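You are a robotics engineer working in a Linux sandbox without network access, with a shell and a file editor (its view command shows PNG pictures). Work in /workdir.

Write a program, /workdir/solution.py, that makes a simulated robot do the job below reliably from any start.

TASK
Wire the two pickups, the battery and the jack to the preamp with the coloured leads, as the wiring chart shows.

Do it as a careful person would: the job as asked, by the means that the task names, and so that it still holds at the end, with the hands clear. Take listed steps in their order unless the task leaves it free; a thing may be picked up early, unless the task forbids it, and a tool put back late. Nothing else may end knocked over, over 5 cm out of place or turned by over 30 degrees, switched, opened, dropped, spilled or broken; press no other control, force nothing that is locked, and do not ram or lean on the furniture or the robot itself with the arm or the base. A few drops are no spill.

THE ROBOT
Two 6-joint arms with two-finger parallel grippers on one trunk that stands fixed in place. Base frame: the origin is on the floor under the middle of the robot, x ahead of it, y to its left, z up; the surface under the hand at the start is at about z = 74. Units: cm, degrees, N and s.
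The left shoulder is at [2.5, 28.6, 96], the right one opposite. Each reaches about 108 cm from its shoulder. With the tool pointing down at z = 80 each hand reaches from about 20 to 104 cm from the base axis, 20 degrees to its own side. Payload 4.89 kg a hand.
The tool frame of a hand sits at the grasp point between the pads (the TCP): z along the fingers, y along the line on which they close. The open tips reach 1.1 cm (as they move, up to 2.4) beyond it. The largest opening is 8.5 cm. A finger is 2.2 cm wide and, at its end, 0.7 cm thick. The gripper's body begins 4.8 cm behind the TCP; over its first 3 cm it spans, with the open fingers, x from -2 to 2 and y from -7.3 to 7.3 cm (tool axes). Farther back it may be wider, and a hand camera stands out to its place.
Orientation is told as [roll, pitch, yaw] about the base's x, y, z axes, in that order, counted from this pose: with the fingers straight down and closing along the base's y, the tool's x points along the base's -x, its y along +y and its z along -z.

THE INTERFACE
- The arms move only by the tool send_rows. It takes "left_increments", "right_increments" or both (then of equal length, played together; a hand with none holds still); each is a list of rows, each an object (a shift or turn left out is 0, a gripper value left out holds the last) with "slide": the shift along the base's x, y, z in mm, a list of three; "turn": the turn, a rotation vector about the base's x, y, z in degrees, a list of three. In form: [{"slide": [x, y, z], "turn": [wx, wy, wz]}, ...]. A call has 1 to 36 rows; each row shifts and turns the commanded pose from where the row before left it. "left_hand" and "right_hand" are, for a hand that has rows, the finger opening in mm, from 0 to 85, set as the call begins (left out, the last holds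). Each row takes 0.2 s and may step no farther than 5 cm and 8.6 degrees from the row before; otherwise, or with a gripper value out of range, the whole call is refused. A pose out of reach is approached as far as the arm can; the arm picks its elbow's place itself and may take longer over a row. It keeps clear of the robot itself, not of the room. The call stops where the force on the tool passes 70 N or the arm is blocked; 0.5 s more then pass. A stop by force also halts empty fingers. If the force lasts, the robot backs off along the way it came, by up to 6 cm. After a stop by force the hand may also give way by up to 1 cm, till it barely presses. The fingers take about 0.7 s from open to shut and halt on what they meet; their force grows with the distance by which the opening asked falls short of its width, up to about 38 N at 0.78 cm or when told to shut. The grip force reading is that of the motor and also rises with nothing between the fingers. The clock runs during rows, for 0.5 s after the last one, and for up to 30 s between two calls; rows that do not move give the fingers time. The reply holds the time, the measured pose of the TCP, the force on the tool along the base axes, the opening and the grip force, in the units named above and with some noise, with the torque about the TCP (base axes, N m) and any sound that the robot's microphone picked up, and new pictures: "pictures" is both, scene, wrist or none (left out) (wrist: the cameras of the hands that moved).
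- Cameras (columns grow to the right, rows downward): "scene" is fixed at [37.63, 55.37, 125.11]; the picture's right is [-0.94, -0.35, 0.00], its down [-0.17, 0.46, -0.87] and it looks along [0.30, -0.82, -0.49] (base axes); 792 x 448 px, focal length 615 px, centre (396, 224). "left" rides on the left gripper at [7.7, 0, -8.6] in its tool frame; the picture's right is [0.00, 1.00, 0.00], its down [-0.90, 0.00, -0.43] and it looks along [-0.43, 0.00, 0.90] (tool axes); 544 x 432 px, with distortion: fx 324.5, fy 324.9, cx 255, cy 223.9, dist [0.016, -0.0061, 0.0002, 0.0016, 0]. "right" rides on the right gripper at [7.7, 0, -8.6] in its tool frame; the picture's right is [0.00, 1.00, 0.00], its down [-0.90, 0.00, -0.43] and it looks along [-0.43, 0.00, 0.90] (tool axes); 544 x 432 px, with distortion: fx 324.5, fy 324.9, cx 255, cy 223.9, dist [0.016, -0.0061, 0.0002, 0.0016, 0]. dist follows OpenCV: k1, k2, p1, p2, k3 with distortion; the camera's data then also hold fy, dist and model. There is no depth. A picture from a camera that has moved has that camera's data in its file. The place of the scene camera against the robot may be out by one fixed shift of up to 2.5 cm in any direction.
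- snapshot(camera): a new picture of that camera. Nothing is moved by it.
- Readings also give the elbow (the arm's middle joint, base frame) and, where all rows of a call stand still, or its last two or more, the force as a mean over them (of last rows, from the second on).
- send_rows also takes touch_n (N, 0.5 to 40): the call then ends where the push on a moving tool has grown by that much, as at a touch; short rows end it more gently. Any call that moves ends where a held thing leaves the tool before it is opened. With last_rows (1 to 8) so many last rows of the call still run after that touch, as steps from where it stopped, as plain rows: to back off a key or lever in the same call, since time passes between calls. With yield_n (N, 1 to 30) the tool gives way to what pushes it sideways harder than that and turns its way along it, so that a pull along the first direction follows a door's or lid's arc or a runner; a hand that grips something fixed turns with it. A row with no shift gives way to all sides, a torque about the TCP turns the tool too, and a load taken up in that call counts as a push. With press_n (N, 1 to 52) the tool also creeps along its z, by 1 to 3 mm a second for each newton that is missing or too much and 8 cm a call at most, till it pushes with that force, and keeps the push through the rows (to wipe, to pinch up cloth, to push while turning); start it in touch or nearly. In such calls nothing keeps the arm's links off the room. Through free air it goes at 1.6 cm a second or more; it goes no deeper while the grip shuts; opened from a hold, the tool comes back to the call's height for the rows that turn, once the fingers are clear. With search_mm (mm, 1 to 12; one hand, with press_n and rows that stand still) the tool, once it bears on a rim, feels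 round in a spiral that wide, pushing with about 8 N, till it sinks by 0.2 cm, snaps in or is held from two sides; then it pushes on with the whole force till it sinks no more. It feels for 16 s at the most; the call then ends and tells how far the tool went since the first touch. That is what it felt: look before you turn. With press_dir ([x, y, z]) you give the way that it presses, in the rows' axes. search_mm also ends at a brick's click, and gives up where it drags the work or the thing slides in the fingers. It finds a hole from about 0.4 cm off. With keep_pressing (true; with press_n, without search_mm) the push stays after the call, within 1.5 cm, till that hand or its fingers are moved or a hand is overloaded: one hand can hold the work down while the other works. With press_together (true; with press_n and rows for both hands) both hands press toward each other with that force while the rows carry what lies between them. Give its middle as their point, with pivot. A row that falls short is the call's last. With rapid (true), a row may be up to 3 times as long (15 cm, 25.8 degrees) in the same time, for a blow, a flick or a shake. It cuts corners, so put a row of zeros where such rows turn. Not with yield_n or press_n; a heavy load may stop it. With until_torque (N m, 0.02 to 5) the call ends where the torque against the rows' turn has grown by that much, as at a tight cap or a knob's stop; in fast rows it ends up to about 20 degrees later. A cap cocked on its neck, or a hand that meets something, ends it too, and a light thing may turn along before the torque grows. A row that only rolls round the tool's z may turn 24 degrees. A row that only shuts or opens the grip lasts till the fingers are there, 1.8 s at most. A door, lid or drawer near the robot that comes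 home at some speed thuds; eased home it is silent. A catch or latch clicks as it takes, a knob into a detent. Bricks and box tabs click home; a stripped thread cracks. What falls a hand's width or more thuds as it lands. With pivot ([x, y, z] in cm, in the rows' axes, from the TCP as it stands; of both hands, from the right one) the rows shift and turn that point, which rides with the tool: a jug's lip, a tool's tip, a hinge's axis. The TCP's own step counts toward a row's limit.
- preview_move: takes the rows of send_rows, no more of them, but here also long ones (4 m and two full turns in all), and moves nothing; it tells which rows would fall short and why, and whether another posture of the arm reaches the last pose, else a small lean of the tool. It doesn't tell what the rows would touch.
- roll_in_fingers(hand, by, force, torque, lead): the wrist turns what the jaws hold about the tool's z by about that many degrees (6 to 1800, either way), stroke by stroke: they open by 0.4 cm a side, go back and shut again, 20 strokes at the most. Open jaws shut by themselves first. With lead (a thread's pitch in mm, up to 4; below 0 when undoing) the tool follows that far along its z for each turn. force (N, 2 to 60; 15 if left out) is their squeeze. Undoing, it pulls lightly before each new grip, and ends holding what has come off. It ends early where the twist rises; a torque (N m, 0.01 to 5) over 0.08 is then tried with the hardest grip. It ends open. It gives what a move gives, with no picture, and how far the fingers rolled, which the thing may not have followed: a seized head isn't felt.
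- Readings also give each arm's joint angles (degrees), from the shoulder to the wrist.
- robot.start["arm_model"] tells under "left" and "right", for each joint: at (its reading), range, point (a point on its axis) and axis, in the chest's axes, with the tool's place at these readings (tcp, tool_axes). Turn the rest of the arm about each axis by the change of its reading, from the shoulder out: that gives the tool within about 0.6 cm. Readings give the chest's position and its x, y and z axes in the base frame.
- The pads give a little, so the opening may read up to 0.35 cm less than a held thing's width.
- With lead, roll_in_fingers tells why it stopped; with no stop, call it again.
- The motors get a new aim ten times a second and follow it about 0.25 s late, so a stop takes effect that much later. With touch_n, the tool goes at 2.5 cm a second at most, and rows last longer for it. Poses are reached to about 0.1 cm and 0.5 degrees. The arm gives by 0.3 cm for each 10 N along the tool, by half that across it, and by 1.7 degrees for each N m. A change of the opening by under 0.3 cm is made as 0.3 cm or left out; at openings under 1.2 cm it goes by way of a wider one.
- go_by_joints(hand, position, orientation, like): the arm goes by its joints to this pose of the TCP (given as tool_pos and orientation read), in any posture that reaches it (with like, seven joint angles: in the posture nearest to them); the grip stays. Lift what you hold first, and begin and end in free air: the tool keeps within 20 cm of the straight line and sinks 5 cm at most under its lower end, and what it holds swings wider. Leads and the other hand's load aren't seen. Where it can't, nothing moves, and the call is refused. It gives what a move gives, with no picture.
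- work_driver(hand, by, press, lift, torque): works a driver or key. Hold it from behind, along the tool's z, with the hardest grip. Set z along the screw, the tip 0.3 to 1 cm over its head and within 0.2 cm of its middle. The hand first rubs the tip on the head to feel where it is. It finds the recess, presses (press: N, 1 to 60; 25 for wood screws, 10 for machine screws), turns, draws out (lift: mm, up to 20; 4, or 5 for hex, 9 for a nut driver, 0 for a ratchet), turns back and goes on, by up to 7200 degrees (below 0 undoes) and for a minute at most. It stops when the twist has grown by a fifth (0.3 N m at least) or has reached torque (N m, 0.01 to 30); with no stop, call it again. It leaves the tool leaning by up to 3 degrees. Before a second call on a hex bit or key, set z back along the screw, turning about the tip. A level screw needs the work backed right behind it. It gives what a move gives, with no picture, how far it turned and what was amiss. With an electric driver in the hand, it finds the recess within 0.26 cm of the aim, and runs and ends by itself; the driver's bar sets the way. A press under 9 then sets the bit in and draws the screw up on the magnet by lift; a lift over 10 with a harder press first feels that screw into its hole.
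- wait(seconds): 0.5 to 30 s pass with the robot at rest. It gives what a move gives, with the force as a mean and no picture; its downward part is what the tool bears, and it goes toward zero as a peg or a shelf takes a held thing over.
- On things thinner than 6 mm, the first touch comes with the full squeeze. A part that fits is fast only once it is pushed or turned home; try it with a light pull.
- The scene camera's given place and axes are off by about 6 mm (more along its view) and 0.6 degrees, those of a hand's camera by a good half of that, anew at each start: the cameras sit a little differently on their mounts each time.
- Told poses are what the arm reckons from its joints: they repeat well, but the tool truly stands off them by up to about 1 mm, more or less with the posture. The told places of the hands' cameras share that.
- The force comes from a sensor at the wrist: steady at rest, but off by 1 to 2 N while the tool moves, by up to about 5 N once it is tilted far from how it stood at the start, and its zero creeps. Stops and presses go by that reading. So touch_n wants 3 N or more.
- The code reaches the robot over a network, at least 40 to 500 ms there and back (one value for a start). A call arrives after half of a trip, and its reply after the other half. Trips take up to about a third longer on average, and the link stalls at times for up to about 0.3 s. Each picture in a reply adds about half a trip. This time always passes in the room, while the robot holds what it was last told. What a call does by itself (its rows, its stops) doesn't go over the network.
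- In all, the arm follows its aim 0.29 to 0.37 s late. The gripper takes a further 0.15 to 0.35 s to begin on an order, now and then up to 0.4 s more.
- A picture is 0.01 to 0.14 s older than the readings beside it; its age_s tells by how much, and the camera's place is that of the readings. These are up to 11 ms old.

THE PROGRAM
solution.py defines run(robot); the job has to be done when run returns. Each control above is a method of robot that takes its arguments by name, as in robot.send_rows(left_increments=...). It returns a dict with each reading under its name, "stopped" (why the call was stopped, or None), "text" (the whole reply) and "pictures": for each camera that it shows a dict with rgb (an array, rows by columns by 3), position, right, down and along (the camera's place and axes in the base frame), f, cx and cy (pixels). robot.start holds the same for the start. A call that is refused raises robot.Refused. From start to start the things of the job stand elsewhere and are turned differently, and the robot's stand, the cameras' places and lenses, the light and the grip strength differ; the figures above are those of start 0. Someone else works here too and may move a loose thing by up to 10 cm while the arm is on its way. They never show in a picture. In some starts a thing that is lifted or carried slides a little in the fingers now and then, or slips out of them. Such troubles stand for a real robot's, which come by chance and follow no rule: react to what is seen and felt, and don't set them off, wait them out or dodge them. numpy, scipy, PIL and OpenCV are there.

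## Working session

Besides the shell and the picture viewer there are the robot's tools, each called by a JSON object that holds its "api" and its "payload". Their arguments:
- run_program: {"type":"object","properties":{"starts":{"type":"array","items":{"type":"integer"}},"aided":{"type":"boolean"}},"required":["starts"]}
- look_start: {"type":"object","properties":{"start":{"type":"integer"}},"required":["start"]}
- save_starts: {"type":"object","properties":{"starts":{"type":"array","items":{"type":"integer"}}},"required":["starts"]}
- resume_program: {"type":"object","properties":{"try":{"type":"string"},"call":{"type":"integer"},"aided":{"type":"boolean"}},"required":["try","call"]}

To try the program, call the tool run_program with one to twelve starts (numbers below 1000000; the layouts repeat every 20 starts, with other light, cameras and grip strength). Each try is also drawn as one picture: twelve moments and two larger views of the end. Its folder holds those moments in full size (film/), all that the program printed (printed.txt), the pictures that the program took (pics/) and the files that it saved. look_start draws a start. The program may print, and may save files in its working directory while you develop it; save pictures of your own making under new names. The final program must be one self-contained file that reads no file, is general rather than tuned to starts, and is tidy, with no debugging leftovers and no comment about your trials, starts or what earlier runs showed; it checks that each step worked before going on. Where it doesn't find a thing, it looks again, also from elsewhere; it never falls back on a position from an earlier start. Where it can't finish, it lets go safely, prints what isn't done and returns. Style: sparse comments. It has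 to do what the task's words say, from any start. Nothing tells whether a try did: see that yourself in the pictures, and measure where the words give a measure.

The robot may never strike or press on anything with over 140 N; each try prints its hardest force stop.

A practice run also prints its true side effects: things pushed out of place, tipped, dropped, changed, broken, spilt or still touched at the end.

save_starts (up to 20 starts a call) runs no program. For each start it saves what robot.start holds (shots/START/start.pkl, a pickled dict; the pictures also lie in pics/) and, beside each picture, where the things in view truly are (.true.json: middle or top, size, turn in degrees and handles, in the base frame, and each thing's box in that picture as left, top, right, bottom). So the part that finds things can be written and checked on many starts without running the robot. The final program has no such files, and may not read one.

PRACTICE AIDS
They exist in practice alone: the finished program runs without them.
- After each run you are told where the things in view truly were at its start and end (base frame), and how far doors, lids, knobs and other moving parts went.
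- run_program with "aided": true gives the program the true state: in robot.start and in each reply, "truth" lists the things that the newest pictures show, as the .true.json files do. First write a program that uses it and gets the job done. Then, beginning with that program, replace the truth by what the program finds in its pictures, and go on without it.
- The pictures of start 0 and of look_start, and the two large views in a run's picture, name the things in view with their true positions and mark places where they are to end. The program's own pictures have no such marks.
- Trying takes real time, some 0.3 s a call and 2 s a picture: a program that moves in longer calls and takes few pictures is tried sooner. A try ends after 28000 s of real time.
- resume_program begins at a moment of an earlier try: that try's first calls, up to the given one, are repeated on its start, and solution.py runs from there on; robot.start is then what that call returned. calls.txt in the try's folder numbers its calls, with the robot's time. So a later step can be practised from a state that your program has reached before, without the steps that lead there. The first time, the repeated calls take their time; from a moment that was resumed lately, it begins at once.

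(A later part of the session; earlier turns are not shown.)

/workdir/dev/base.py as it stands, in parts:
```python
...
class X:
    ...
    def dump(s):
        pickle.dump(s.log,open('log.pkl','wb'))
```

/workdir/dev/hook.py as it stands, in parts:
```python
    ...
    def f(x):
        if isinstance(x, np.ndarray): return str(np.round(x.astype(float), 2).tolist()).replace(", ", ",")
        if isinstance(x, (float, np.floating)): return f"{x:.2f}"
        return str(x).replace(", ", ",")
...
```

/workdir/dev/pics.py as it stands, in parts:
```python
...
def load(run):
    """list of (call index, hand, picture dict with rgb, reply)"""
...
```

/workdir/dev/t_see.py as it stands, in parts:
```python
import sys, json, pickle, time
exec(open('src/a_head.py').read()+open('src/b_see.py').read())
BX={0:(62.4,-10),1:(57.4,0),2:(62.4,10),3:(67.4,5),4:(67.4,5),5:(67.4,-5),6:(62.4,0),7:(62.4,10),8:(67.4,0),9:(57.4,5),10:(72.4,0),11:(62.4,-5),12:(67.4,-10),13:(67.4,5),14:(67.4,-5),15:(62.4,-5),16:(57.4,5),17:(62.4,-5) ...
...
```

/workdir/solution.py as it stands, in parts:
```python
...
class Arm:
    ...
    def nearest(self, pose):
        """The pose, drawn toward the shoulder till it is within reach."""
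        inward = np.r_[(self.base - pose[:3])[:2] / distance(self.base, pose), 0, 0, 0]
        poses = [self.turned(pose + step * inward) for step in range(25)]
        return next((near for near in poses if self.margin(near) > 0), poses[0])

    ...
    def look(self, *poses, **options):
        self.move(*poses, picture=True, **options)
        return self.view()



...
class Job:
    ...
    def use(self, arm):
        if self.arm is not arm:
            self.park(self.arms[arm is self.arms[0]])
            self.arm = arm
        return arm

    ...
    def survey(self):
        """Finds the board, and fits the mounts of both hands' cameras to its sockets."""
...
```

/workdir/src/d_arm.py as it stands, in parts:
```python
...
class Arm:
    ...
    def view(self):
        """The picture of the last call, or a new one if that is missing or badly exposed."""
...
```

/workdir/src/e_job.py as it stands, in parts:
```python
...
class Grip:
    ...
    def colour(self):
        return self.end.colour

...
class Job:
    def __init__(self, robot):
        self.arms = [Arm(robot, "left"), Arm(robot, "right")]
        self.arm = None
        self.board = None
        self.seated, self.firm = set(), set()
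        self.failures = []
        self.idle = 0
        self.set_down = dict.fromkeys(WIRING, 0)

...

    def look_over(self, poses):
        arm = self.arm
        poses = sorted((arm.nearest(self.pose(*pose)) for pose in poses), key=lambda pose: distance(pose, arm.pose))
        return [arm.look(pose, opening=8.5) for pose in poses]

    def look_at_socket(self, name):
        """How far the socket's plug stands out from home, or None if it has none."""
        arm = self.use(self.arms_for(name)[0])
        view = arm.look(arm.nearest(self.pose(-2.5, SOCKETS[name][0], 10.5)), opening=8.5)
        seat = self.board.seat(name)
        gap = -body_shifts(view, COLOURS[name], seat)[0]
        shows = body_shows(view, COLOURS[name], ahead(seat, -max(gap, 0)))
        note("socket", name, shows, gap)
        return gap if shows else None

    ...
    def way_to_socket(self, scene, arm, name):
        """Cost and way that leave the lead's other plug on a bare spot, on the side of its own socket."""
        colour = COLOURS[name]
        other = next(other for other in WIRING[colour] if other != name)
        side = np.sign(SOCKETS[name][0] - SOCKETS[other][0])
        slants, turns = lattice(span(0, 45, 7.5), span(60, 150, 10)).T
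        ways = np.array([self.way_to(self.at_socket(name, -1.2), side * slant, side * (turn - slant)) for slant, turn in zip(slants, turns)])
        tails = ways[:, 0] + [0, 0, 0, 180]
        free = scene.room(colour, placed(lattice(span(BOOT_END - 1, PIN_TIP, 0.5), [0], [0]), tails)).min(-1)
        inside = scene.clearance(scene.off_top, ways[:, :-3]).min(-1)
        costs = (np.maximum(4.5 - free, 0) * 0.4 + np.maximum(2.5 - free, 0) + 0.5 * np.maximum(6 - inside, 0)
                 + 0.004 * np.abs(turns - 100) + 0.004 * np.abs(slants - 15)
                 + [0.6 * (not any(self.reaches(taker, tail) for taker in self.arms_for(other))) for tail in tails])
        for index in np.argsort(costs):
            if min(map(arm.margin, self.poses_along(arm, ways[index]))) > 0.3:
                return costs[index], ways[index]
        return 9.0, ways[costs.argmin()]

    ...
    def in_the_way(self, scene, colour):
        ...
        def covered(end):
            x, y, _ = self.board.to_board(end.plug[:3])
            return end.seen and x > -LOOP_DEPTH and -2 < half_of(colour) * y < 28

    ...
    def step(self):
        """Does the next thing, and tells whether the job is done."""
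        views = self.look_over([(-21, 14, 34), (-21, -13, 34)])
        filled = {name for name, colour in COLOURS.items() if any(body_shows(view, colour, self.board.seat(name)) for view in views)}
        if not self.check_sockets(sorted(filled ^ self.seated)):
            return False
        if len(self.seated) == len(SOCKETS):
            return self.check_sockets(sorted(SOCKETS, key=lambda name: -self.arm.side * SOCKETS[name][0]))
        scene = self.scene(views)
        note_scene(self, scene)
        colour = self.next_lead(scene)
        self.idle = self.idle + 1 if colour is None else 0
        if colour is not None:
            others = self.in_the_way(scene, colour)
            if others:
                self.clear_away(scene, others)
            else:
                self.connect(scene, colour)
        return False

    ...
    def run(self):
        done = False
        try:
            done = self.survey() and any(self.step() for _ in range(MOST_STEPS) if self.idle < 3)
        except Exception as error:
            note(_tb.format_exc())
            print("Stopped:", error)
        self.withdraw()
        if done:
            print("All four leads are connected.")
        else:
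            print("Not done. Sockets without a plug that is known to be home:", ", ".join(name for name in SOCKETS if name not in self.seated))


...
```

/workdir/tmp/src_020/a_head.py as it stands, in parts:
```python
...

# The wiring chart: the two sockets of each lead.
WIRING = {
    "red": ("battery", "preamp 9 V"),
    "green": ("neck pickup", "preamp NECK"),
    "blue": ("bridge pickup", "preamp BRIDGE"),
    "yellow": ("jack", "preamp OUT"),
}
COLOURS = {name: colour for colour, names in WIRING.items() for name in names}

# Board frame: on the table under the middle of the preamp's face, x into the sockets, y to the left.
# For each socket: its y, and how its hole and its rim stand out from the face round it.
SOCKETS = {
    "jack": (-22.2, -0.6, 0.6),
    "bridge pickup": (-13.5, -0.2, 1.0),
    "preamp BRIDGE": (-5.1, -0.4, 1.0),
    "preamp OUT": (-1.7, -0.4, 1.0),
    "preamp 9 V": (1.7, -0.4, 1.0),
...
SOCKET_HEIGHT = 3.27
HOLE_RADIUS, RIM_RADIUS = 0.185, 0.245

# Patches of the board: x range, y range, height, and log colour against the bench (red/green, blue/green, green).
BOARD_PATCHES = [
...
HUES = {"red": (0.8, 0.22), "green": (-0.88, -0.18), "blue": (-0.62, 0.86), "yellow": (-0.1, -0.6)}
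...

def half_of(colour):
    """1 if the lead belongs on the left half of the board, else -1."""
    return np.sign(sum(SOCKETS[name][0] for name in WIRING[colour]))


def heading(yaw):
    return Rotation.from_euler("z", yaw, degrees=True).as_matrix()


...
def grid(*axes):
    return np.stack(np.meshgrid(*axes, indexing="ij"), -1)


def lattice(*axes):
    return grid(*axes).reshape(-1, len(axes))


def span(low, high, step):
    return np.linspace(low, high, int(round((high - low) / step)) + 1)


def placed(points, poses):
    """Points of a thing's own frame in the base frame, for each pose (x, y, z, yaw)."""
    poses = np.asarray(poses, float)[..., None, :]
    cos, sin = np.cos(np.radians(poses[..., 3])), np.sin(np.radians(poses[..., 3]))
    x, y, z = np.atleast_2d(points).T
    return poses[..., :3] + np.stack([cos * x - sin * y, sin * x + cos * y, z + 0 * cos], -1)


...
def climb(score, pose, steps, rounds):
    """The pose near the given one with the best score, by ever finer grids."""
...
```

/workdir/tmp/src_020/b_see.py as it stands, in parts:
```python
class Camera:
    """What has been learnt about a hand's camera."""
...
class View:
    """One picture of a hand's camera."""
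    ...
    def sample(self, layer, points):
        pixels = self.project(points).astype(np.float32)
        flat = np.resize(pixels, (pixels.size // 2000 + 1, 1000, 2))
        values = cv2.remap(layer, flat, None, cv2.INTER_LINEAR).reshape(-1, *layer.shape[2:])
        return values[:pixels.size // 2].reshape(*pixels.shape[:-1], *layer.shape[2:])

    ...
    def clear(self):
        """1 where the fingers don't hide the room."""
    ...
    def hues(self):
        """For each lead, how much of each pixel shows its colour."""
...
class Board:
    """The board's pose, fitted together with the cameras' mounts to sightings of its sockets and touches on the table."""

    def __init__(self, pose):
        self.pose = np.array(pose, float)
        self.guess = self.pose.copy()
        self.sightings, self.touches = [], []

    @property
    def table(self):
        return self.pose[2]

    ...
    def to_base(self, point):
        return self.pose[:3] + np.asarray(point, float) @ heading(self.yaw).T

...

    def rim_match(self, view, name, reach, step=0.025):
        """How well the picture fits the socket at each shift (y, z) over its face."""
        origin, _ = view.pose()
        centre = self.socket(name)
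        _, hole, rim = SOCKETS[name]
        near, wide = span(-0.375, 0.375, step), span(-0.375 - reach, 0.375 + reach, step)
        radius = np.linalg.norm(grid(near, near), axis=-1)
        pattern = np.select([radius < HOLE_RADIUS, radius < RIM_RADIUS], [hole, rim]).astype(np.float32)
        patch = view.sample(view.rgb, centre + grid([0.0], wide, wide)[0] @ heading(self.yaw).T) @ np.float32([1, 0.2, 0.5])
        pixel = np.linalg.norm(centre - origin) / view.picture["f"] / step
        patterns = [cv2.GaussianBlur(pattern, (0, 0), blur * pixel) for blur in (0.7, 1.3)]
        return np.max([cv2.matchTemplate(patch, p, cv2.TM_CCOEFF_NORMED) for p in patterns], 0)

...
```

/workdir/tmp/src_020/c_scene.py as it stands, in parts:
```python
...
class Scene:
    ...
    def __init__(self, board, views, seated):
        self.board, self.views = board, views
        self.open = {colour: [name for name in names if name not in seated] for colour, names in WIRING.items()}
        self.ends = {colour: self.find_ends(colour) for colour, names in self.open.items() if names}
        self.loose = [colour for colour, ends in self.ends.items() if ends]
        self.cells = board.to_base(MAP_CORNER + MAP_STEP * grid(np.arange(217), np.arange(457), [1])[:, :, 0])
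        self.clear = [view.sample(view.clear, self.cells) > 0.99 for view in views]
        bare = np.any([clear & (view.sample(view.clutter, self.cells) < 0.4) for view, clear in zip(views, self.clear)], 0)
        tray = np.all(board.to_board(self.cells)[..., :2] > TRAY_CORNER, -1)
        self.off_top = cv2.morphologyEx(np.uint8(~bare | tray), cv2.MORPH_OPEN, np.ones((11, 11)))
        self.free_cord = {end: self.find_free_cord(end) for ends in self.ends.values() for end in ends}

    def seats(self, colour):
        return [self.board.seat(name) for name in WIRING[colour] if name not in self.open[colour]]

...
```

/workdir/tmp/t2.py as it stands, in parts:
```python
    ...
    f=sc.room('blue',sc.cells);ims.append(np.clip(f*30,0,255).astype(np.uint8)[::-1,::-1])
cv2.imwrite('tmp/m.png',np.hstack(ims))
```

```bash
cd /workdir && cp -r src tmp/src_025 && cat > dev/exp_chart.py <<'EOF'
def _run(robot):
    J = Job(robot); J.survey(); b = J.board
    out = []
    for arm in J.arms:
        J.use(arm)
        for pose in ((-8, 0, 20, 0, 52), (-14, 0, 26, 0, 48), (-10, 0, 30, 0, 30)):
            v = arm.look(arm.nearest(J.pose(*pose)), opening=8.5)
            out.append((v.picture, arm.camera.mount, arm.camera.bench))
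    _pickle.dump((b.pose, out), open("chart.pkl", "wb"))
EOF
cat src/[a-z]_*.py dev/hook.py dev/exp_chart.py > solution.py && python3 -m py_compile solution.py
```

```text
(no output)
```

{"api": "run_program", "payload": {"starts": [12,7,10,14,16,18], "aided": true}}

```text
start 12: the program ran to its end; ended at 65 s after 21 calls; force stops 0; side effects: none; picture: runs/025_start12/film.png
truly, at the start (base frame, cm): green lead middle [63.6, -32.4, 74.2]; green plug middle [72.9, -26.1, 74.5], turned -68.0 degrees; green plug middle [74.7, -30.5, 74.5], turned -68.0 degrees; red lead middle [66.2, -13.0, 74.4]; red plug middle [77.2, -11.8, 74.5], turned -97.0 degrees; red plug middle [76.6, -16.6, 74.5], turned -97.0 degrees; yellow lead middle [60.2, 11.1, 74.2]; yellow plug middle [70.8, 7.6, 74.5], turned -120.0 degrees; yellow plug middle [68.4, 3.5, 74.5], turned -120.0 degrees; blue lead middle [57.9, -14.2, 74.2]; blue plug middle [68.6, -10.9, 74.5], turned -85.0 degrees; blue plug middle [69.0, -15.7, 74.5], turned -85.0 degrees; knurled ring nut middle [67.4, 23.5, 75.8], turned 90.0 degrees; knurled ring nut middle [71.8, 23.5, 75.8], turned 90.0 degrees; brass washer middle [67.4, 29.1, 75.7], turned 90.0 degrees; knurled ring nut middle [76.2, 23.5, 75.8], turned 90.0 degrees
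truly, at the end (base frame, cm): green lead middle [63.6, -32.4, 74.2]; green plug middle [72.9, -26.1, 74.5], turned -68.0 degrees; green plug middle [74.7, -30.5, 74.5], turned -68.0 degrees; red lead middle [66.2, -13.0, 74.4]; red plug middle [77.2, -11.8, 74.5], turned -97.0 degrees; red plug middle [76.6, -16.6, 74.5], turned -97.0 degrees; yellow lead middle [60.2, 11.1, 74.2]; yellow plug middle [70.8, 7.6, 74.5], turned -120.0 degrees; yellow plug middle [68.4, 3.5, 74.5], turned -120.0 degrees; blue lead middle [57.9, -14.2, 74.2]; blue plug middle [68.6, -10.9, 74.5], turned -85.0 degrees; blue plug middle [69.0, -15.7, 74.5], turned -85.0 degrees; wiring chart middle [98.8, -4.9, 87.3], turned -90.0 degrees; knurled ring nut middle [71.8, 23.5, 75.8], turned 90.0 degrees; knurled ring nut middle [67.4, 23.5, 75.8], turned 90.0 degrees; knurled ring nut middle [76.2, 23.5, 75.8], turned 90.0 degrees
21 calls 18 pictures 0 scenes

start 7: the program ran to its end; ended at 58 s after 21 calls; force stops 0; side effects: none; picture: runs/025_start7/film.png
truly, at the start (base frame, cm): green lead middle [59.6, -6.9, 74.2]; green plug middle [70.4, -10.0, 74.5], turned -119.0 degrees; green plug middle [68.1, -14.2, 74.5], turned -119.0 degrees; red lead middle [58.1, 11.2, 74.3]; red plug middle [68.4, 7.0, 74.5], turned -122.0 degrees; red plug middle [65.8, 2.9, 74.5], turned -126.0 degrees; yellow lead middle [48.4, 22.7, 74.2]; yellow plug middle [59.2, 25.5, 74.5], turned -88.0 degrees; yellow plug middle [59.4, 20.8, 74.5], turned -88.0 degrees; blue lead middle [59.2, 17.4, 74.3]; blue plug middle [69.8, 21.2, 74.5], turned -81.0 degrees; blue plug middle [70.4, 16.5, 74.5], turned -86.0 degrees; knurled ring nut middle [62.4, 43.5, 75.8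], turned 90.0 degrees; brass washer middle [62.4, 49.1, 75.7], turned 90.0 degrees; knurled ring nut middle [66.8, 43.5, 75.8], turned 90.0 degrees; brass washer middle [66.8, 49.1, 75.7], turned 90.0 degrees
truly, at the end (base frame, cm): green lead middle [59.6, -6.9, 74.2]; green plug middle [70.4, -10.0, 74.5], turned -119.0 degrees; green plug middle [68.1, -14.2, 74.5], turned -119.0 degrees; red lead middle [58.1, 11.2, 74.3]; red plug middle [68.4, 7.0, 74.5], turned -122.0 degrees; red plug middle [65.8, 2.9, 74.5], turned -126.0 degrees; yellow lead middle [48.4, 22.7, 74.2]; yellow plug middle [59.2, 25.5, 74.5], turned -88.0 degrees; yellow plug middle [59.4, 20.8, 74.5], turned -88.0 degrees; blue lead middle [59.2, 17.4, 74.3]; blue plug middle [69.8, 21.2, 74.5], turned -81.0 degrees; blue plug middle [70.4, 16.5, 74.5], turned -86.0 degrees; wiring chart middle [94.8, 14.5, 87.3], turned -89.0 degrees; knurled ring nut middle [62.4, 43.5, 75.8], turned 90.0 degrees; knurled ring nut middle [66.8, 43.5, 75.8], turned 90.0 degrees; knurled ring nut middle [71.2, 43.5, 75.8], turned 90.0 degrees
21 calls 18 pictures 0 scenes

start 10: the program ran to its end; ended at 65 s after 21 calls; force stops 0; side effects: none; picture: runs/025_start10/film.png
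truly, at the start (base frame, cm): green lead middle [68.3, -19.8, 74.2]; green plug middle [79.0, -16.4, 74.5], turned -84.0 degrees; green plug middle [79.5, -21.1, 74.5], turned -84.0 degrees; red lead middle [66.8, -10.9, 74.2]; red plug middle [76.0, -4.5, 74.5], turned -67.0 degrees; red plug middle [77.8, -8.9, 74.5], turned -67.0 degrees; yellow lead middle [69.5, 21.1, 74.2]; yellow plug middle [80.1, 24.6, 74.5], turned -84.0 degrees; yellow plug middle [80.6, 19.8, 74.5], turned -84.0 degrees; blue lead middle [70.6, 4.3, 74.2]; blue plug middle [80.5, 9.5, 74.5], turned -75.0 degrees; blue plug middle [81.8, 4.8, 74.5], turned -75.0 degrees; knurled ring nut middle [72.4, 33.5, 75.8], turned 90.0 degrees; knurled ring nut middle [76.8, 33.5, 75.8], turned 90.0 degrees; brass washer middle [72.4, 39.1, 75.7], turned 90.0 degrees; knurled ring nut middle [81.2, 33.5, 75.8], turned 90.0 degrees
truly, at the end (base frame, cm): green lead middle [68.3, -19.8, 74.2]; green plug middle [79.0, -16.4, 74.5], turned -84.0 degrees; green plug middle [79.5, -21.1, 74.5], turned -84.0 degrees; red lead middle [66.8, -10.9, 74.2]; red plug middle [76.0, -4.5, 74.5], turned -67.0 degrees; red plug middle [77.8, -8.9, 74.5], turned -67.0 degrees; yellow lead middle [69.5, 21.1, 74.2]; yellow plug middle [80.1, 24.6, 74.5], turned -84.0 degrees; yellow plug middle [80.6, 19.8, 74.5], turned -84.0 degrees; blue lead middle [70.6, 4.3, 74.2]; blue plug middle [80.5, 9.5, 74.5], turned -75.0 degrees; blue plug middle [81.8, 4.8, 74.5], turned -75.0 degrees; wiring chart middle [104.2, -1.3, 87.3], turned -93.0 degrees
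21 calls 18 pictures 0 scenes

start 14: the program ran to its end; ended at 69 s after 21 calls; force stops 0; side effects: none; picture: runs/025_start14/film.png
truly, at the start (base frame, cm): green lead middle [65.0, -26.4, 74.2]; green plug middle [73.6, -19.2, 74.5], turned -62.0 degrees; green plug middle [75.8, -23.5, 74.5], turned -62.0 degrees; red lead middle [61.3, -15.0, 74.2]; red plug middle [70.8, -9.2, 74.5], turned -71.0 degrees; red plug middle [72.4, -13.7, 74.5], turned -71.0 degrees; yellow lead middle [62.8, 15.8, 74.2]; yellow plug middle [74.0, 15.1, 74.5], turned -106.0 degrees; yellow plug middle [72.7, 10.5, 74.5], turned -106.0 degrees; blue lead middle [60.6, 1.9, 74.2]; blue plug middle [71.6, -0.5, 74.5], turned -115.0 degrees; blue plug middle [69.5, -4.9, 74.5], turned -115.0 degrees; knurled ring nut middle [67.4, 28.5, 75.8], turned 90.0 degrees; knurled ring nut middle [71.8, 28.5, 75.8], turned 90.0 degrees; knurled ring nut middle [76.2, 28.5, 75.8], turned 90.0 degrees; brass washer middle [67.4, 34.1, 75.7], turned 90.0 degrees
truly, at the end (base frame, cm): green lead middle [65.0, -26.4, 74.2]; green plug middle [73.6, -19.2, 74.5], turned -62.0 degrees; green plug middle [75.8, -23.5, 74.5], turned -62.0 degrees; red lead middle [61.3, -15.0, 74.2]; red plug middle [70.8, -9.2, 74.5], turned -71.0 degrees; red plug middle [72.4, -13.7, 74.5], turned -71.0 degrees; yellow lead middle [62.8, 15.8, 74.2]; yellow plug middle [74.0, 15.1, 74.5], turned -106.0 degrees; yellow plug middle [72.7, 10.5, 74.5], turned -106.0 degrees; blue lead middle [60.6, 1.9, 74.2]; blue plug middle [71.6, -0.5, 74.5], turned -115.0 degrees; blue plug middle [69.5, -4.9, 74.5], turned -115.0 degrees; wiring chart middle [98.4, -7.8, 87.3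], turned -90.0 degrees; knurled ring nut middle [71.8, 28.5, 75.8], turned 90.0 degrees; knurled ring nut middle [67.4, 28.5, 75.8], turned 90.0 degrees; knurled ring nut middle [76.2, 28.5, 75.8], turned 90.0 degrees
21 calls 18 pictures 0 scenes

start 16: the program ran to its end; ended at 58 s after 21 calls; force stops 0; side effects: none; picture: runs/025_start16/film.png
truly, at the start (base frame, cm): green lead middle [53.0, -12.2, 74.2]; green plug middle [64.1, -10.8, 74.5], turned -95.0 degrees; green plug middle [63.6, -15.6, 74.5], turned -95.0 degrees; red lead middle [51.6, -4.9, 74.2]; red plug middle [61.8, -0.4, 74.5], turned -79.0 degrees; red plug middle [62.7, -5.1, 74.5], turned -79.0 degrees; yellow lead middle [46.3, 12.0, 74.2]; yellow plug middle [56.5, 16.5, 74.5], turned -78.0 degrees; yellow plug middle [57.4, 11.8, 74.5], turned -78.0 degrees; blue lead middle [55.7, 8.9, 74.3]; blue plug middle [65.7, 13.2, 74.5], turned -76.0 degrees; blue plug middle [66.9, 8.6, 74.5], turned -76.0 degrees; knurled ring nut middle [66.2, 38.5, 75.8], turned 90.0 degrees; knurled ring nut middle [61.8, 38.5, 75.8], turned 90.0 degrees; hex jack nut middle [70.6, 38.5, 75.8], turned 90.0 degrees; brass washer middle [66.2, 44.1, 75.7], turned 90.0 degrees
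truly, at the end (base frame, cm): green plug middle [64.1, -10.8, 74.5], turned -95.0 degrees; green plug middle [63.6, -15.6, 74.5], turned -95.0 degrees; red plug middle [61.8, -0.4, 74.5], turned -79.0 degrees; red plug middle [62.7, -5.1, 74.5], turned -79.0 degrees; blue lead middle [55.7, 8.9, 74.3]; blue plug middle [65.7, 13.2, 74.5], turned -76.0 degrees; blue plug middle [66.9, 8.6, 74.5], turned -76.0 degrees; wiring chart middle [90.0, 6.7, 87.3], turned -91.0 degrees
21 calls 18 pictures 0 scenes

start 18: the program ran to its end; ended at 59 s after 21 calls; force stops 0; side effects: none; picture: runs/025_start18/film.png
truly, at the start (base frame, cm): green lead middle [57.8, -3.7, 74.4]; green plug middle [69.0, -4.9, 74.5], turned -105.0 degrees; green plug middle [67.5, -9.4, 74.5], turned -108.0 degrees; red lead middle [58.4, 2.4, 74.2]; red plug middle [68.0, 8.1, 74.5], turned -72.0 degrees; red plug middle [69.5, 3.6, 74.5], turned -75.0 degrees; yellow lead middle [51.8, 26.3, 74.2]; yellow plug middle [62.9, 27.7, 74.5], turned -95.0 degrees; yellow plug middle [62.5, 23.0, 74.5], turned -95.0 degrees; blue lead middle [55.9, 17.5, 74.2]; blue plug middle [67.1, 17.1, 74.5], turned -104.0 degrees; blue plug middle [65.9, 12.5, 74.5], turned -104.0 degrees; knurled ring nut middle [62.4, 43.5, 75.8], turned 90.0 degrees; knurled ring nut middle [66.8, 43.5, 75.8], turned 90.0 degrees; knurled ring nut middle [71.2, 43.5, 75.8], turned 90.0 degrees; brass washer middle [62.4, 49.1, 75.7], turned 90.0 degrees
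truly, at the end (base frame, cm): green lead middle [57.8, -3.7, 74.4]; green plug middle [69.0, -4.9, 74.5], turned -105.0 degrees; green plug middle [67.5, -9.4, 74.5], turned -108.0 degrees; red lead middle [58.4, 2.4, 74.2]; red plug middle [68.0, 8.1, 74.5], turned -72.0 degrees; red plug middle [69.5, 3.6, 74.5], turned -75.0 degrees; yellow lead middle [51.8, 26.3, 74.2]; yellow plug middle [62.9, 27.7, 74.5], turned -95.0 degrees; yellow plug middle [62.5, 23.0, 74.5], turned -95.0 degrees; blue lead middle [55.9, 17.5, 74.2]; blue plug middle [67.1, 17.1, 74.5], turned -104.0 degrees; blue plug middle [65.9, 12.5, 74.5], turned -104.0 degrees; wiring chart middle [93.6, 7.2, 87.3], turned -89.0 degrees; knurled ring nut middle [62.4, 43.5, 75.8], turned 90.0 degrees; knurled ring nut middle [66.8, 43.5, 75.8], turned 90.0 degrees; knurled ring nut middle [71.2, 43.5, 75.8], turned 90.0 degrees
21 calls 18 pictures 0 scenes
```

```bash
cd /workdir; cat > dev/t_chart.py <<'EOF'
import pickle,glob,sys
exec(''.join(open(f).read() for f in sorted(glob.glob('src/[a-z]_*.py'))))
def note(*a): pass
def views(run):
    pose,out=pickle.load(open(run+'/chart.pkl','rb'));vs=[]
    for p,m,b in out:
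        c=Camera();c.mount,c.bench=m,b;vs.append(View(p,c))
    return Board(pose),vs
EOF
python3 - <<'EOF'
exec(open('dev/t_chart.py').read())
ims=[]
C={'12':(17.3,5.1),'14':(17.0,-2.8),'16':(18.6,1.6)}
for s,(cx,cy) in C.items():
    B,vs=views('runs/025_start'+s)
    row=[]
    for v in (vs[0],vs[4],vs[2]):
        sc=12
        G=grid(span(16,-16,0.1)[:0] if 0 else np.linspace(14,-16,30*sc+1),np.linspace(22,-22,44*sc+1))
        P=B.to_base(np.stack([cx+G[...,0]*np.sin(np.radians(35)),cy+G[...,1],13.3+G[...,0]*np.cos(np.radians(35))],-1))
        im=v.sample(v.rgb,P).clip(0,255).astype(np.uint8)[...,::-1].copy()
        for k in range(-20,21,5): cv2.line(im,(int((22-k)*sc),0),(int((22-k)*sc),8),(255,0,255),1)
        for k in range(-15,15,5): cv2.line(im,(0,int((14-k)*sc)),(8,int((14-k)*sc)),(255,0,255),1)
        row.append(im)
    ims.append(np.hstack(row))
cv2.imwrite('tmp/m.png',np.vstack(ims))
EOF
```

```text
(no output)
```

View /workdir/tmp/m.png

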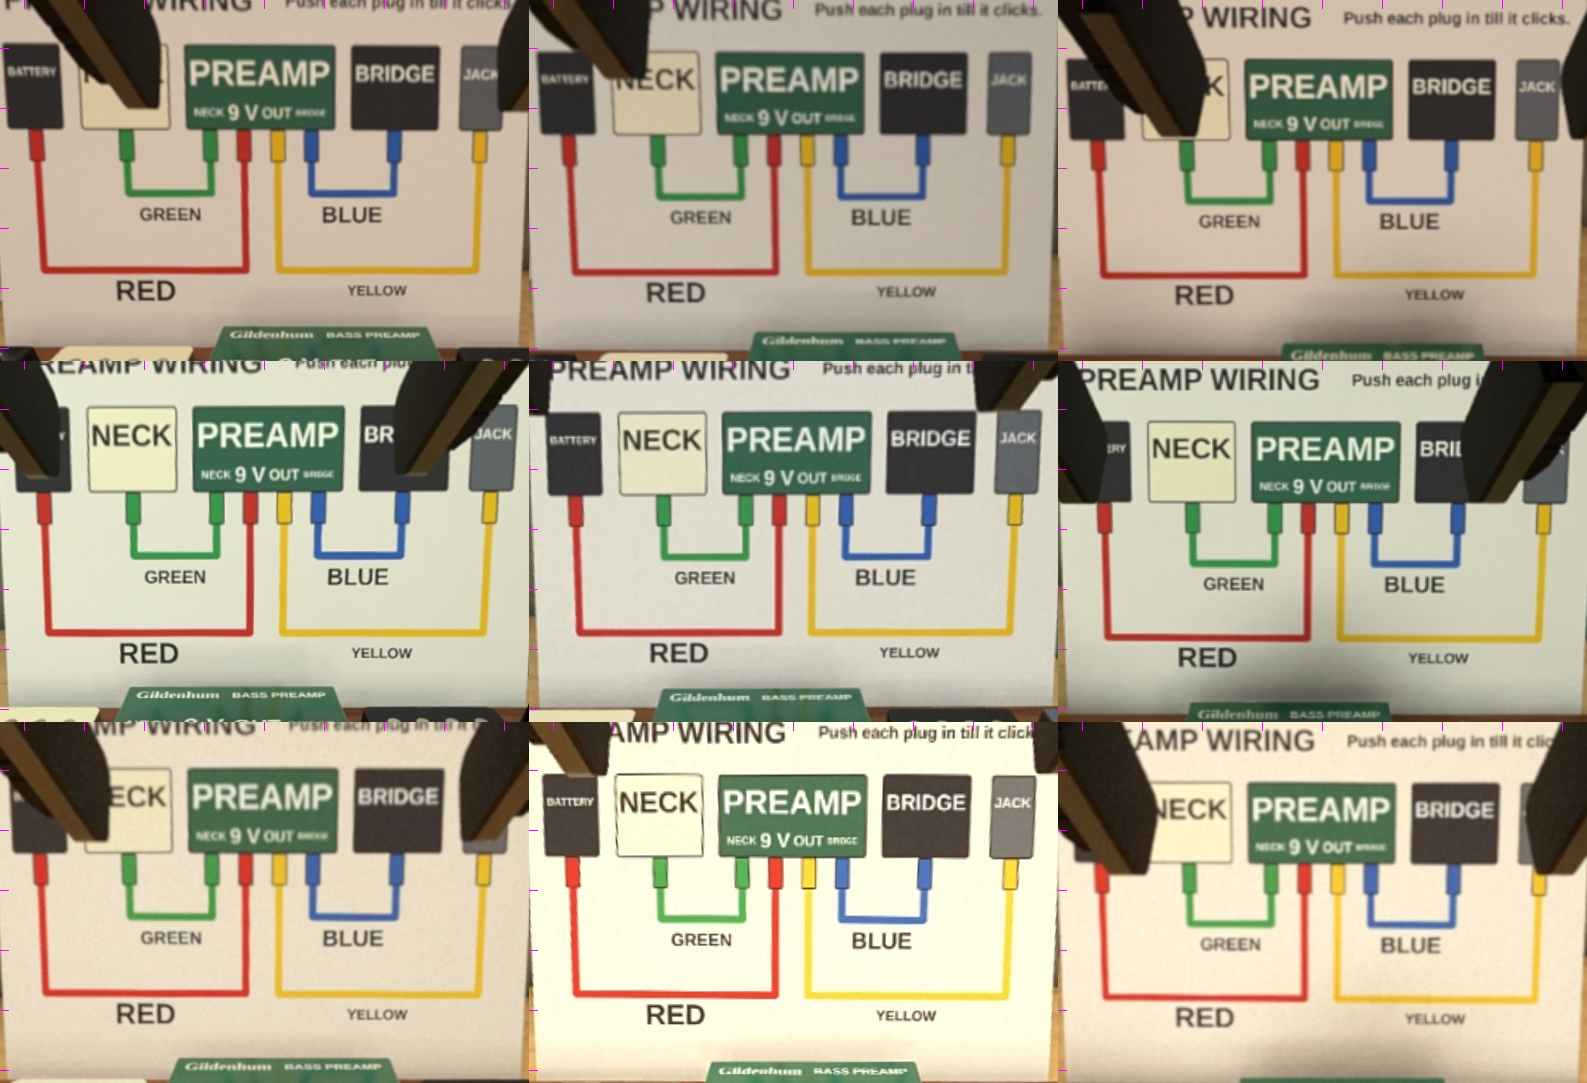

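```bash
cd /workdir && cat >> dev/t_chart.py <<'EOF'
CHART_SCALE=0.82
def read_chart(view, board):
    marks = lattice([0], [CHART_SCALE * y for y, _, _ in SOCKETS.values()], [0])
    inks = cv2.GaussianBlur(np.dstack(list(view.hues.values())), (0, 0), 1.5)

    def contrast(poses):
        left, middle, right = (view.sample(inks, board.to_base(placed(marks + [0, aside, 0], poses))) for aside in (1.4, 0, -1.4))
        return middle - np.minimum(left, right)

    def score(poses):
        return contrast(poses).max(-1).clip(0, 0.5).sum(-1)

    poses = lattice(span(14, 24, 1), span(-12, 12, 0.4), span(11, 18, 1), span(-8, 8, 4))
    pose, _ = climb(score, poses[score(poses).argmax()], (0.5, 0.2, 0.5, 2), 2)
    found = contrast(pose)
    return pose, found
if __name__=='__main__':
    import time
    for run in sorted(glob.glob('runs/025_*')):
        B,vs=views(run)
        for v in vs:
            t=time.time();pose,f=read_chart(v,B);s=np.sort(f,-1)
            print(run[-2:],pose.round(1),''.join(list(HUES)[k][0] for k in f.argmax(-1)),s[:,-1].round(2),s[:,-2].max().round(2),'%.1fs'%(time.time()-t))
EOF
python3 dev/t_chart.py
```

```text
10 [16.2 -1.3 11.8 -2. ] ybbyrggr [0.58 0.5  0.63 0.78 0.84 0.82 0.8  0.6 ] 0.02 0.1s
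10 [16.5 -1.2 11.5 -3. ] ybbyrggr [0.53 0.52 0.57 0.75 0.66 0.85 0.65 0.51] 0.01 0.1s
10 [16.5 -1.4 11.  -1. ] ybbyrggr [0.78 0.52 0.62 0.67 0.65 0.57 0.59 0.71] 0.06 0.1s
10 [17.2 -1.5 14.  -1. ] ybbyrggr [0.61 0.51 0.53 0.69 0.81 0.88 0.94 0.65] 0.0 0.1s
10 [17.5 -1.4 14.  -1. ] ybbyrggr [0.67 0.54 0.58 0.88 0.92 0.96 0.9  0.52] 0.0 0.1s
10 [17.5 -1.6 13.5  0. ] ybbyrggr [0.79 0.51 0.51 0.62 0.65 0.74 0.83 0.57] 0.0 0.1s
12 [16.5  5.2 12.5  1. ] ybbyrggr [0.52 0.52 0.53 0.66 0.7  0.77 0.84 0.79] 0.0 0.1s
12 [17.   5.6 14.  -2. ] ybbyrggr [0.52 0.64 0.61 0.67 0.56 0.56 0.52 0.61] 0.0 0.1s
12 [16.5  5.3 11.5  0. ] ybbyrggr [0.55 0.55 0.56 0.64 0.64 0.74 0.69 0.64] 0.0 0.1s
12 [17.  5. 14.  2.] ybbyrggr [0.62 0.54 0.55 0.71 0.78 0.87 0.95 0.66] 0.0 0.1s
12 [17.   5.4 14.  -1. ] ybbyrggr [0.55 0.61 0.62 0.88 0.86 0.85 0.78 0.73] 0.0 0.1s
12 [17.   5.  13.5  2. ] ybbyrggr [0.57 0.51 0.54 0.68 0.74 0.82 0.87 0.53] 0.0 0.1s
14 [15.5 -3.2 11.8  1. ] ybbyrggr [0.82 0.52 0.62 0.53 0.55 0.63 0.93 0.7 ] 0.0 0.1s
14 [16.5 -3.3 14.   3. ] ybbyrggr [0.81 0.53 0.52 0.65 0.74 0.85 0.95 0.54] 0.0 0.1s
14 [15.5 -3.1 11.   0. ] ybbyrggr [0.62 0.51 0.62 0.64 0.7  0.69 0.79 0.64] 0.02 0.1s
14 [15.5 -3.  11.8 -1. ] ybbyrggr [0.64 0.5  0.57 0.84 0.82 0.88 0.79 0.73] 0.0 0.1s
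14 [16.8 -3.3 14.   3. ] ybbyrggr [0.92 0.55 0.51 0.65 0.69 0.78 0.94 0.53] 0.0 0.1s
14 [16.5 -3.3 13.8  2. ] ybbyrggr [0.72 0.5  0.5  0.63 0.72 0.8  0.91 0.58] 0.0 0.1s
16 [18.2  1.4 14.   2. ] ybbyrggr [0.79 0.53 0.51 0.62 0.75 0.81 0.94 0.54] 0.0 0.1s
16 [18.2  1.6 14.   0. ] ybbyrggr [0.51 0.54 0.57 0.91 0.94 0.96 0.89 0.54] 0.0 0.1s
16 [17.5  1.7 11.5  0. ] ybbyrggr [0.57 0.53 0.53 0.57 0.59 0.69 0.63 0.51] 0.0 0.1s
16 [17.5  1.7 12.5  0. ] ybbyrggr [0.64 0.52 0.55 0.73 0.8  0.83 0.79 0.53] 0.0 0.1s
16 [18.2  1.7 14.  -1. ] ybbyrggr [0.57 0.51 0.55 0.91 0.97 0.95 0.87 0.71] 0.0 0.1s
16 [17.5  1.8 11.5 -1. ] ybbyrggr [0.63 0.52 0.54 0.69 0.67 0.78 0.7  0.61] 0.01 0.1s
18 [16.8 -3.4 14.2  5. ] ybbyrggr [0.98 0.58 0.5  0.62 0.76 0.82 0.99 0.61] 0.0 0.1s
18 [16.8 -3.2 14.   3. ] ybbyrggr [0.61 0.51 0.55 0.79 0.85 0.9  0.96 0.56] 0.0 0.1s
18 [16.2 -3.1 11.5  1. ] ybbyrggr [0.6  0.53 0.54 0.66 0.63 0.65 0.71 0.65] 0.0 0.1s
18 [16.2 -2.9 12.5  1. ] ybbyrggr [0.73 0.52 0.5  0.82 0.86 0.83 0.73 0.53] 0.01 0.1s
18 [16.8 -3.1 14.   3. ] ybbyrggr [0.6  0.54 0.56 0.75 0.91 0.94 0.94 0.54] 0.0 0.1s
18 [15.8 -3.  11.   2. ] ybbyrggr [0.69 0.53 0.62 0.71 0.76 0.65 0.52 0.57] 0.06 0.1s
t7 [17.   4.7 11.8  1. ] ybbyrggr [0.6  0.55 0.59 0.76 0.7  0.83 0.69 0.61] 0.0 0.1s
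t7 [17.5  4.6 11.2  2. ] ybbyrggr [0.55 0.51 0.59 0.54 0.51 0.56 0.68 0.53] 0.02 0.1s
t7 [18.   4.6 13.8  1. ] ybbyrggr [0.51 0.61 0.65 0.95 0.95 0.97 0.91 0.72] 0.0 0.1s
t7 [17.   4.6 11.5  2. ] ybbyrggr [0.73 0.52 0.61 0.74 0.72 0.68 0.62 0.61] 0.04 0.1s
t7 [17.2  4.7 11.2  0. ] ybbyrggr [0.53 0.51 0.54 0.68 0.63 0.78 0.71 0.67] 0.0 0.1s
t7 [17.   4.6 11.   1. ] ybbyrggr [0.55 0.5  0.6  0.69 0.63 0.78 0.66 0.62] 0.0 0.1s
```

```bash
cd /workdir && python3 - <<'EOF'
def edit(p,*pairs):
    s=open(p).read()
    for a,b in pairs:
        assert a in s,(p,a)
        s=s.replace(a,b)
    open(p,'w').write(s)
s=open('src/a_head.py').read()
a=s.index("# The wiring chart: the two"); b=s.index("# Board frame:")
s=s[:a]+s[b:]
a=s.index("def half_of"); b=s.index("def heading")
s=s[:a]+s[b:]
s=s.replace('''HOLE_RADIUS, RIM_RADIUS = 0.185, 0.245
''','''HOLE_RADIUS, RIM_RADIUS = 0.185, 0.245
CHART_SCALE = 0.82      # the chart behind the board draws a plug in each socket, in a row like the real one
''')
open('src/a_head.py','w').write(s)
edit('src/b_see.py',
('''    """The board's pose, fitted together with the cameras' mounts to sightings of its sockets and touches on the table."""
''','''    """Its pose is fitted, together with the cameras' mounts, to sightings of its sockets and touches on the table."""
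'''),
('''        self.sightings, self.touches = [], []
''','''        self.sightings, self.touches = [], []
        self.colours = {}
'''),
('''    def rim_match(self''','''    def sockets_of(self, colour):
        return [name for name in SOCKETS if self.colours[name] == colour]

    def half_of(self, colour):
        """1 if the lead belongs on the left half of the board, else -1."""
        return np.sign(sum(SOCKETS[name][0] for name in self.sockets_of(colour)))

    def read_chart(self, view):
        """Takes each socket's colour from the chart, and tells whether that was clear."""
        marks = lattice([0], [CHART_SCALE * y for y, _, _ in SOCKETS.values()], [0])
        inks = cv2.GaussianBlur(np.dstack([view.hues[colour] for colour in HUES]), (0, 0), 1.5)

        def contrast(poses):
            left, middle, right = (view.sample(inks, self.to_base(placed(marks + [0, y, 0], poses))) for y in (1.4, 0, -1.4))
            return middle - np.maximum(left, right)

        def score(poses):
            return contrast(poses).max(-1).clip(0, 0.5).sum(-1)

        poses = lattice(span(12, 28, 1), span(-15, 15, 0.4), span(11, 18, 1), span(-12, 12, 4))
        found = contrast(climb(score, poses[score(poses).argmax()], (0.5, 0.2, 0.5, 2), 2)[0])
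        self.colours = {name: list(HUES)[index] for name, index in zip(SOCKETS, found.argmax(-1))}
        note("chart", "".join(colour[0] for colour in self.colours.values()), found.max(-1).min())
        return found.max(-1).min() > 0.25 and all(len(self.sockets_of(colour)) == 2 for colour in HUES)

    def rim_match(self'''))
edit('src/c_scene.py',
("{colour: [name for name in names if name not in seated] for colour, names in WIRING.items()}","{colour: [name for name in board.sockets_of(colour) if name not in seated] for colour in HUES}"),
("for name in WIRING[colour] if","for name in self.board.sockets_of(colour) if"))
edit('src/e_job.py',
("dict.fromkeys(WIRING, 0)","dict.fromkeys(HUES, 0)"),
("COLOURS[name]","self.board.colours[name]"),
("for other in WIRING[colour]","for other in self.board.sockets_of(colour)"),
("half_of(colour)","self.board.half_of(colour)"),
("in COLOURS.items()","in self.board.colours.items()"),
('''    def look_over(self, poses):''','''    def read_chart(self):
        arm = self.arm
        poses = ((-10, 0, 30, 0, 30), (-8, 0, 20, 0, 52), (-14, 8, 26, 0, 48), (-14, -8, 26, 0, 48))
        return any(self.board.read_chart(arm.look(arm.nearest(self.pose(*pose)))) for pose in poses)

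    def look_over(self, poses):'''),
("done = self.survey() and any(","done = self.survey() and self.read_chart() and any("))
EOF
grep -n "WIRING\|COLOURS" src/*.py
cat > final.sh <<'EOF'
#!/bin/bash
# the clean solution: sources without the note() lines
cd /workdir; cat src/[a-z]_*.py | grep -vE '^\s*note(_scene)?\(' > solution.py; python3 -m py_compile solution.py && wc -l solution.py; grep -n "note\|_tb" solution.py; python3 -m pyflakes solution.py 2>/dev/null; awk 'length>130' solution.py | wc -l
EOF
chmod +x final.sh; ./final.sh; awk 'length>125 {print FILENAME": "FNR": "length}' src/*.py | wc -l; python3 -c "import pyflakes" ; python3 -c "import pycodestyle"
```

```text
1203 solution.py
7
16Traceback (most recent call last):
  File "<string>", line 1, in <module>
    import pyflakes
ModuleNotFoundError: No module named 'pyflakes'
Traceback (most recent call last):
  File "<string>", line 1, in <module>
    import pycodestyle
ModuleNotFoundError: No module named 'pycodestyle'
```

```bash
cd /workdir && cat > dev/exp_slip.py <<'EOF'
_play = Arm.play
_slip = {}
def _slippy(self, path, options):
    if not _slip:
        rng = np.random.default_rng(int(abs(self.robot.start["left_tool_pos"][0]) * 1000 + self.robot.start["pictures"]["left"]["f"] * 100))
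        _slip.update(rng=rng, rows=0, at=sorted(rng.integers(10, 520, 2)))
    if self.opening == 0 and 0.8 < self.width < 1.2 and path[0][2] > 82 and _slip["at"]:
        left = _slip["at"][0] - _slip["rows"]
        _slip["rows"] += len(path)
        if left < len(path):
            _slip["at"].pop(0)
            part = path[:max(left, 1)]
            _play(self, part, {})
            _play(self, [part[-1]] * 5, {self.name + "_hand": 22})
            _play(self, [part[-1]] * 4, {self.name + "_hand": 0})
            note("INJECTED slip at", self.position)
            return False
    return _play(self, path, options)
Arm.play = _slippy
EOF
cat src/[a-z]_*.py dev/hook.py dev/exp_slip.py > solution.py && python3 -m py_compile solution.py
```

```text
(no output)
```

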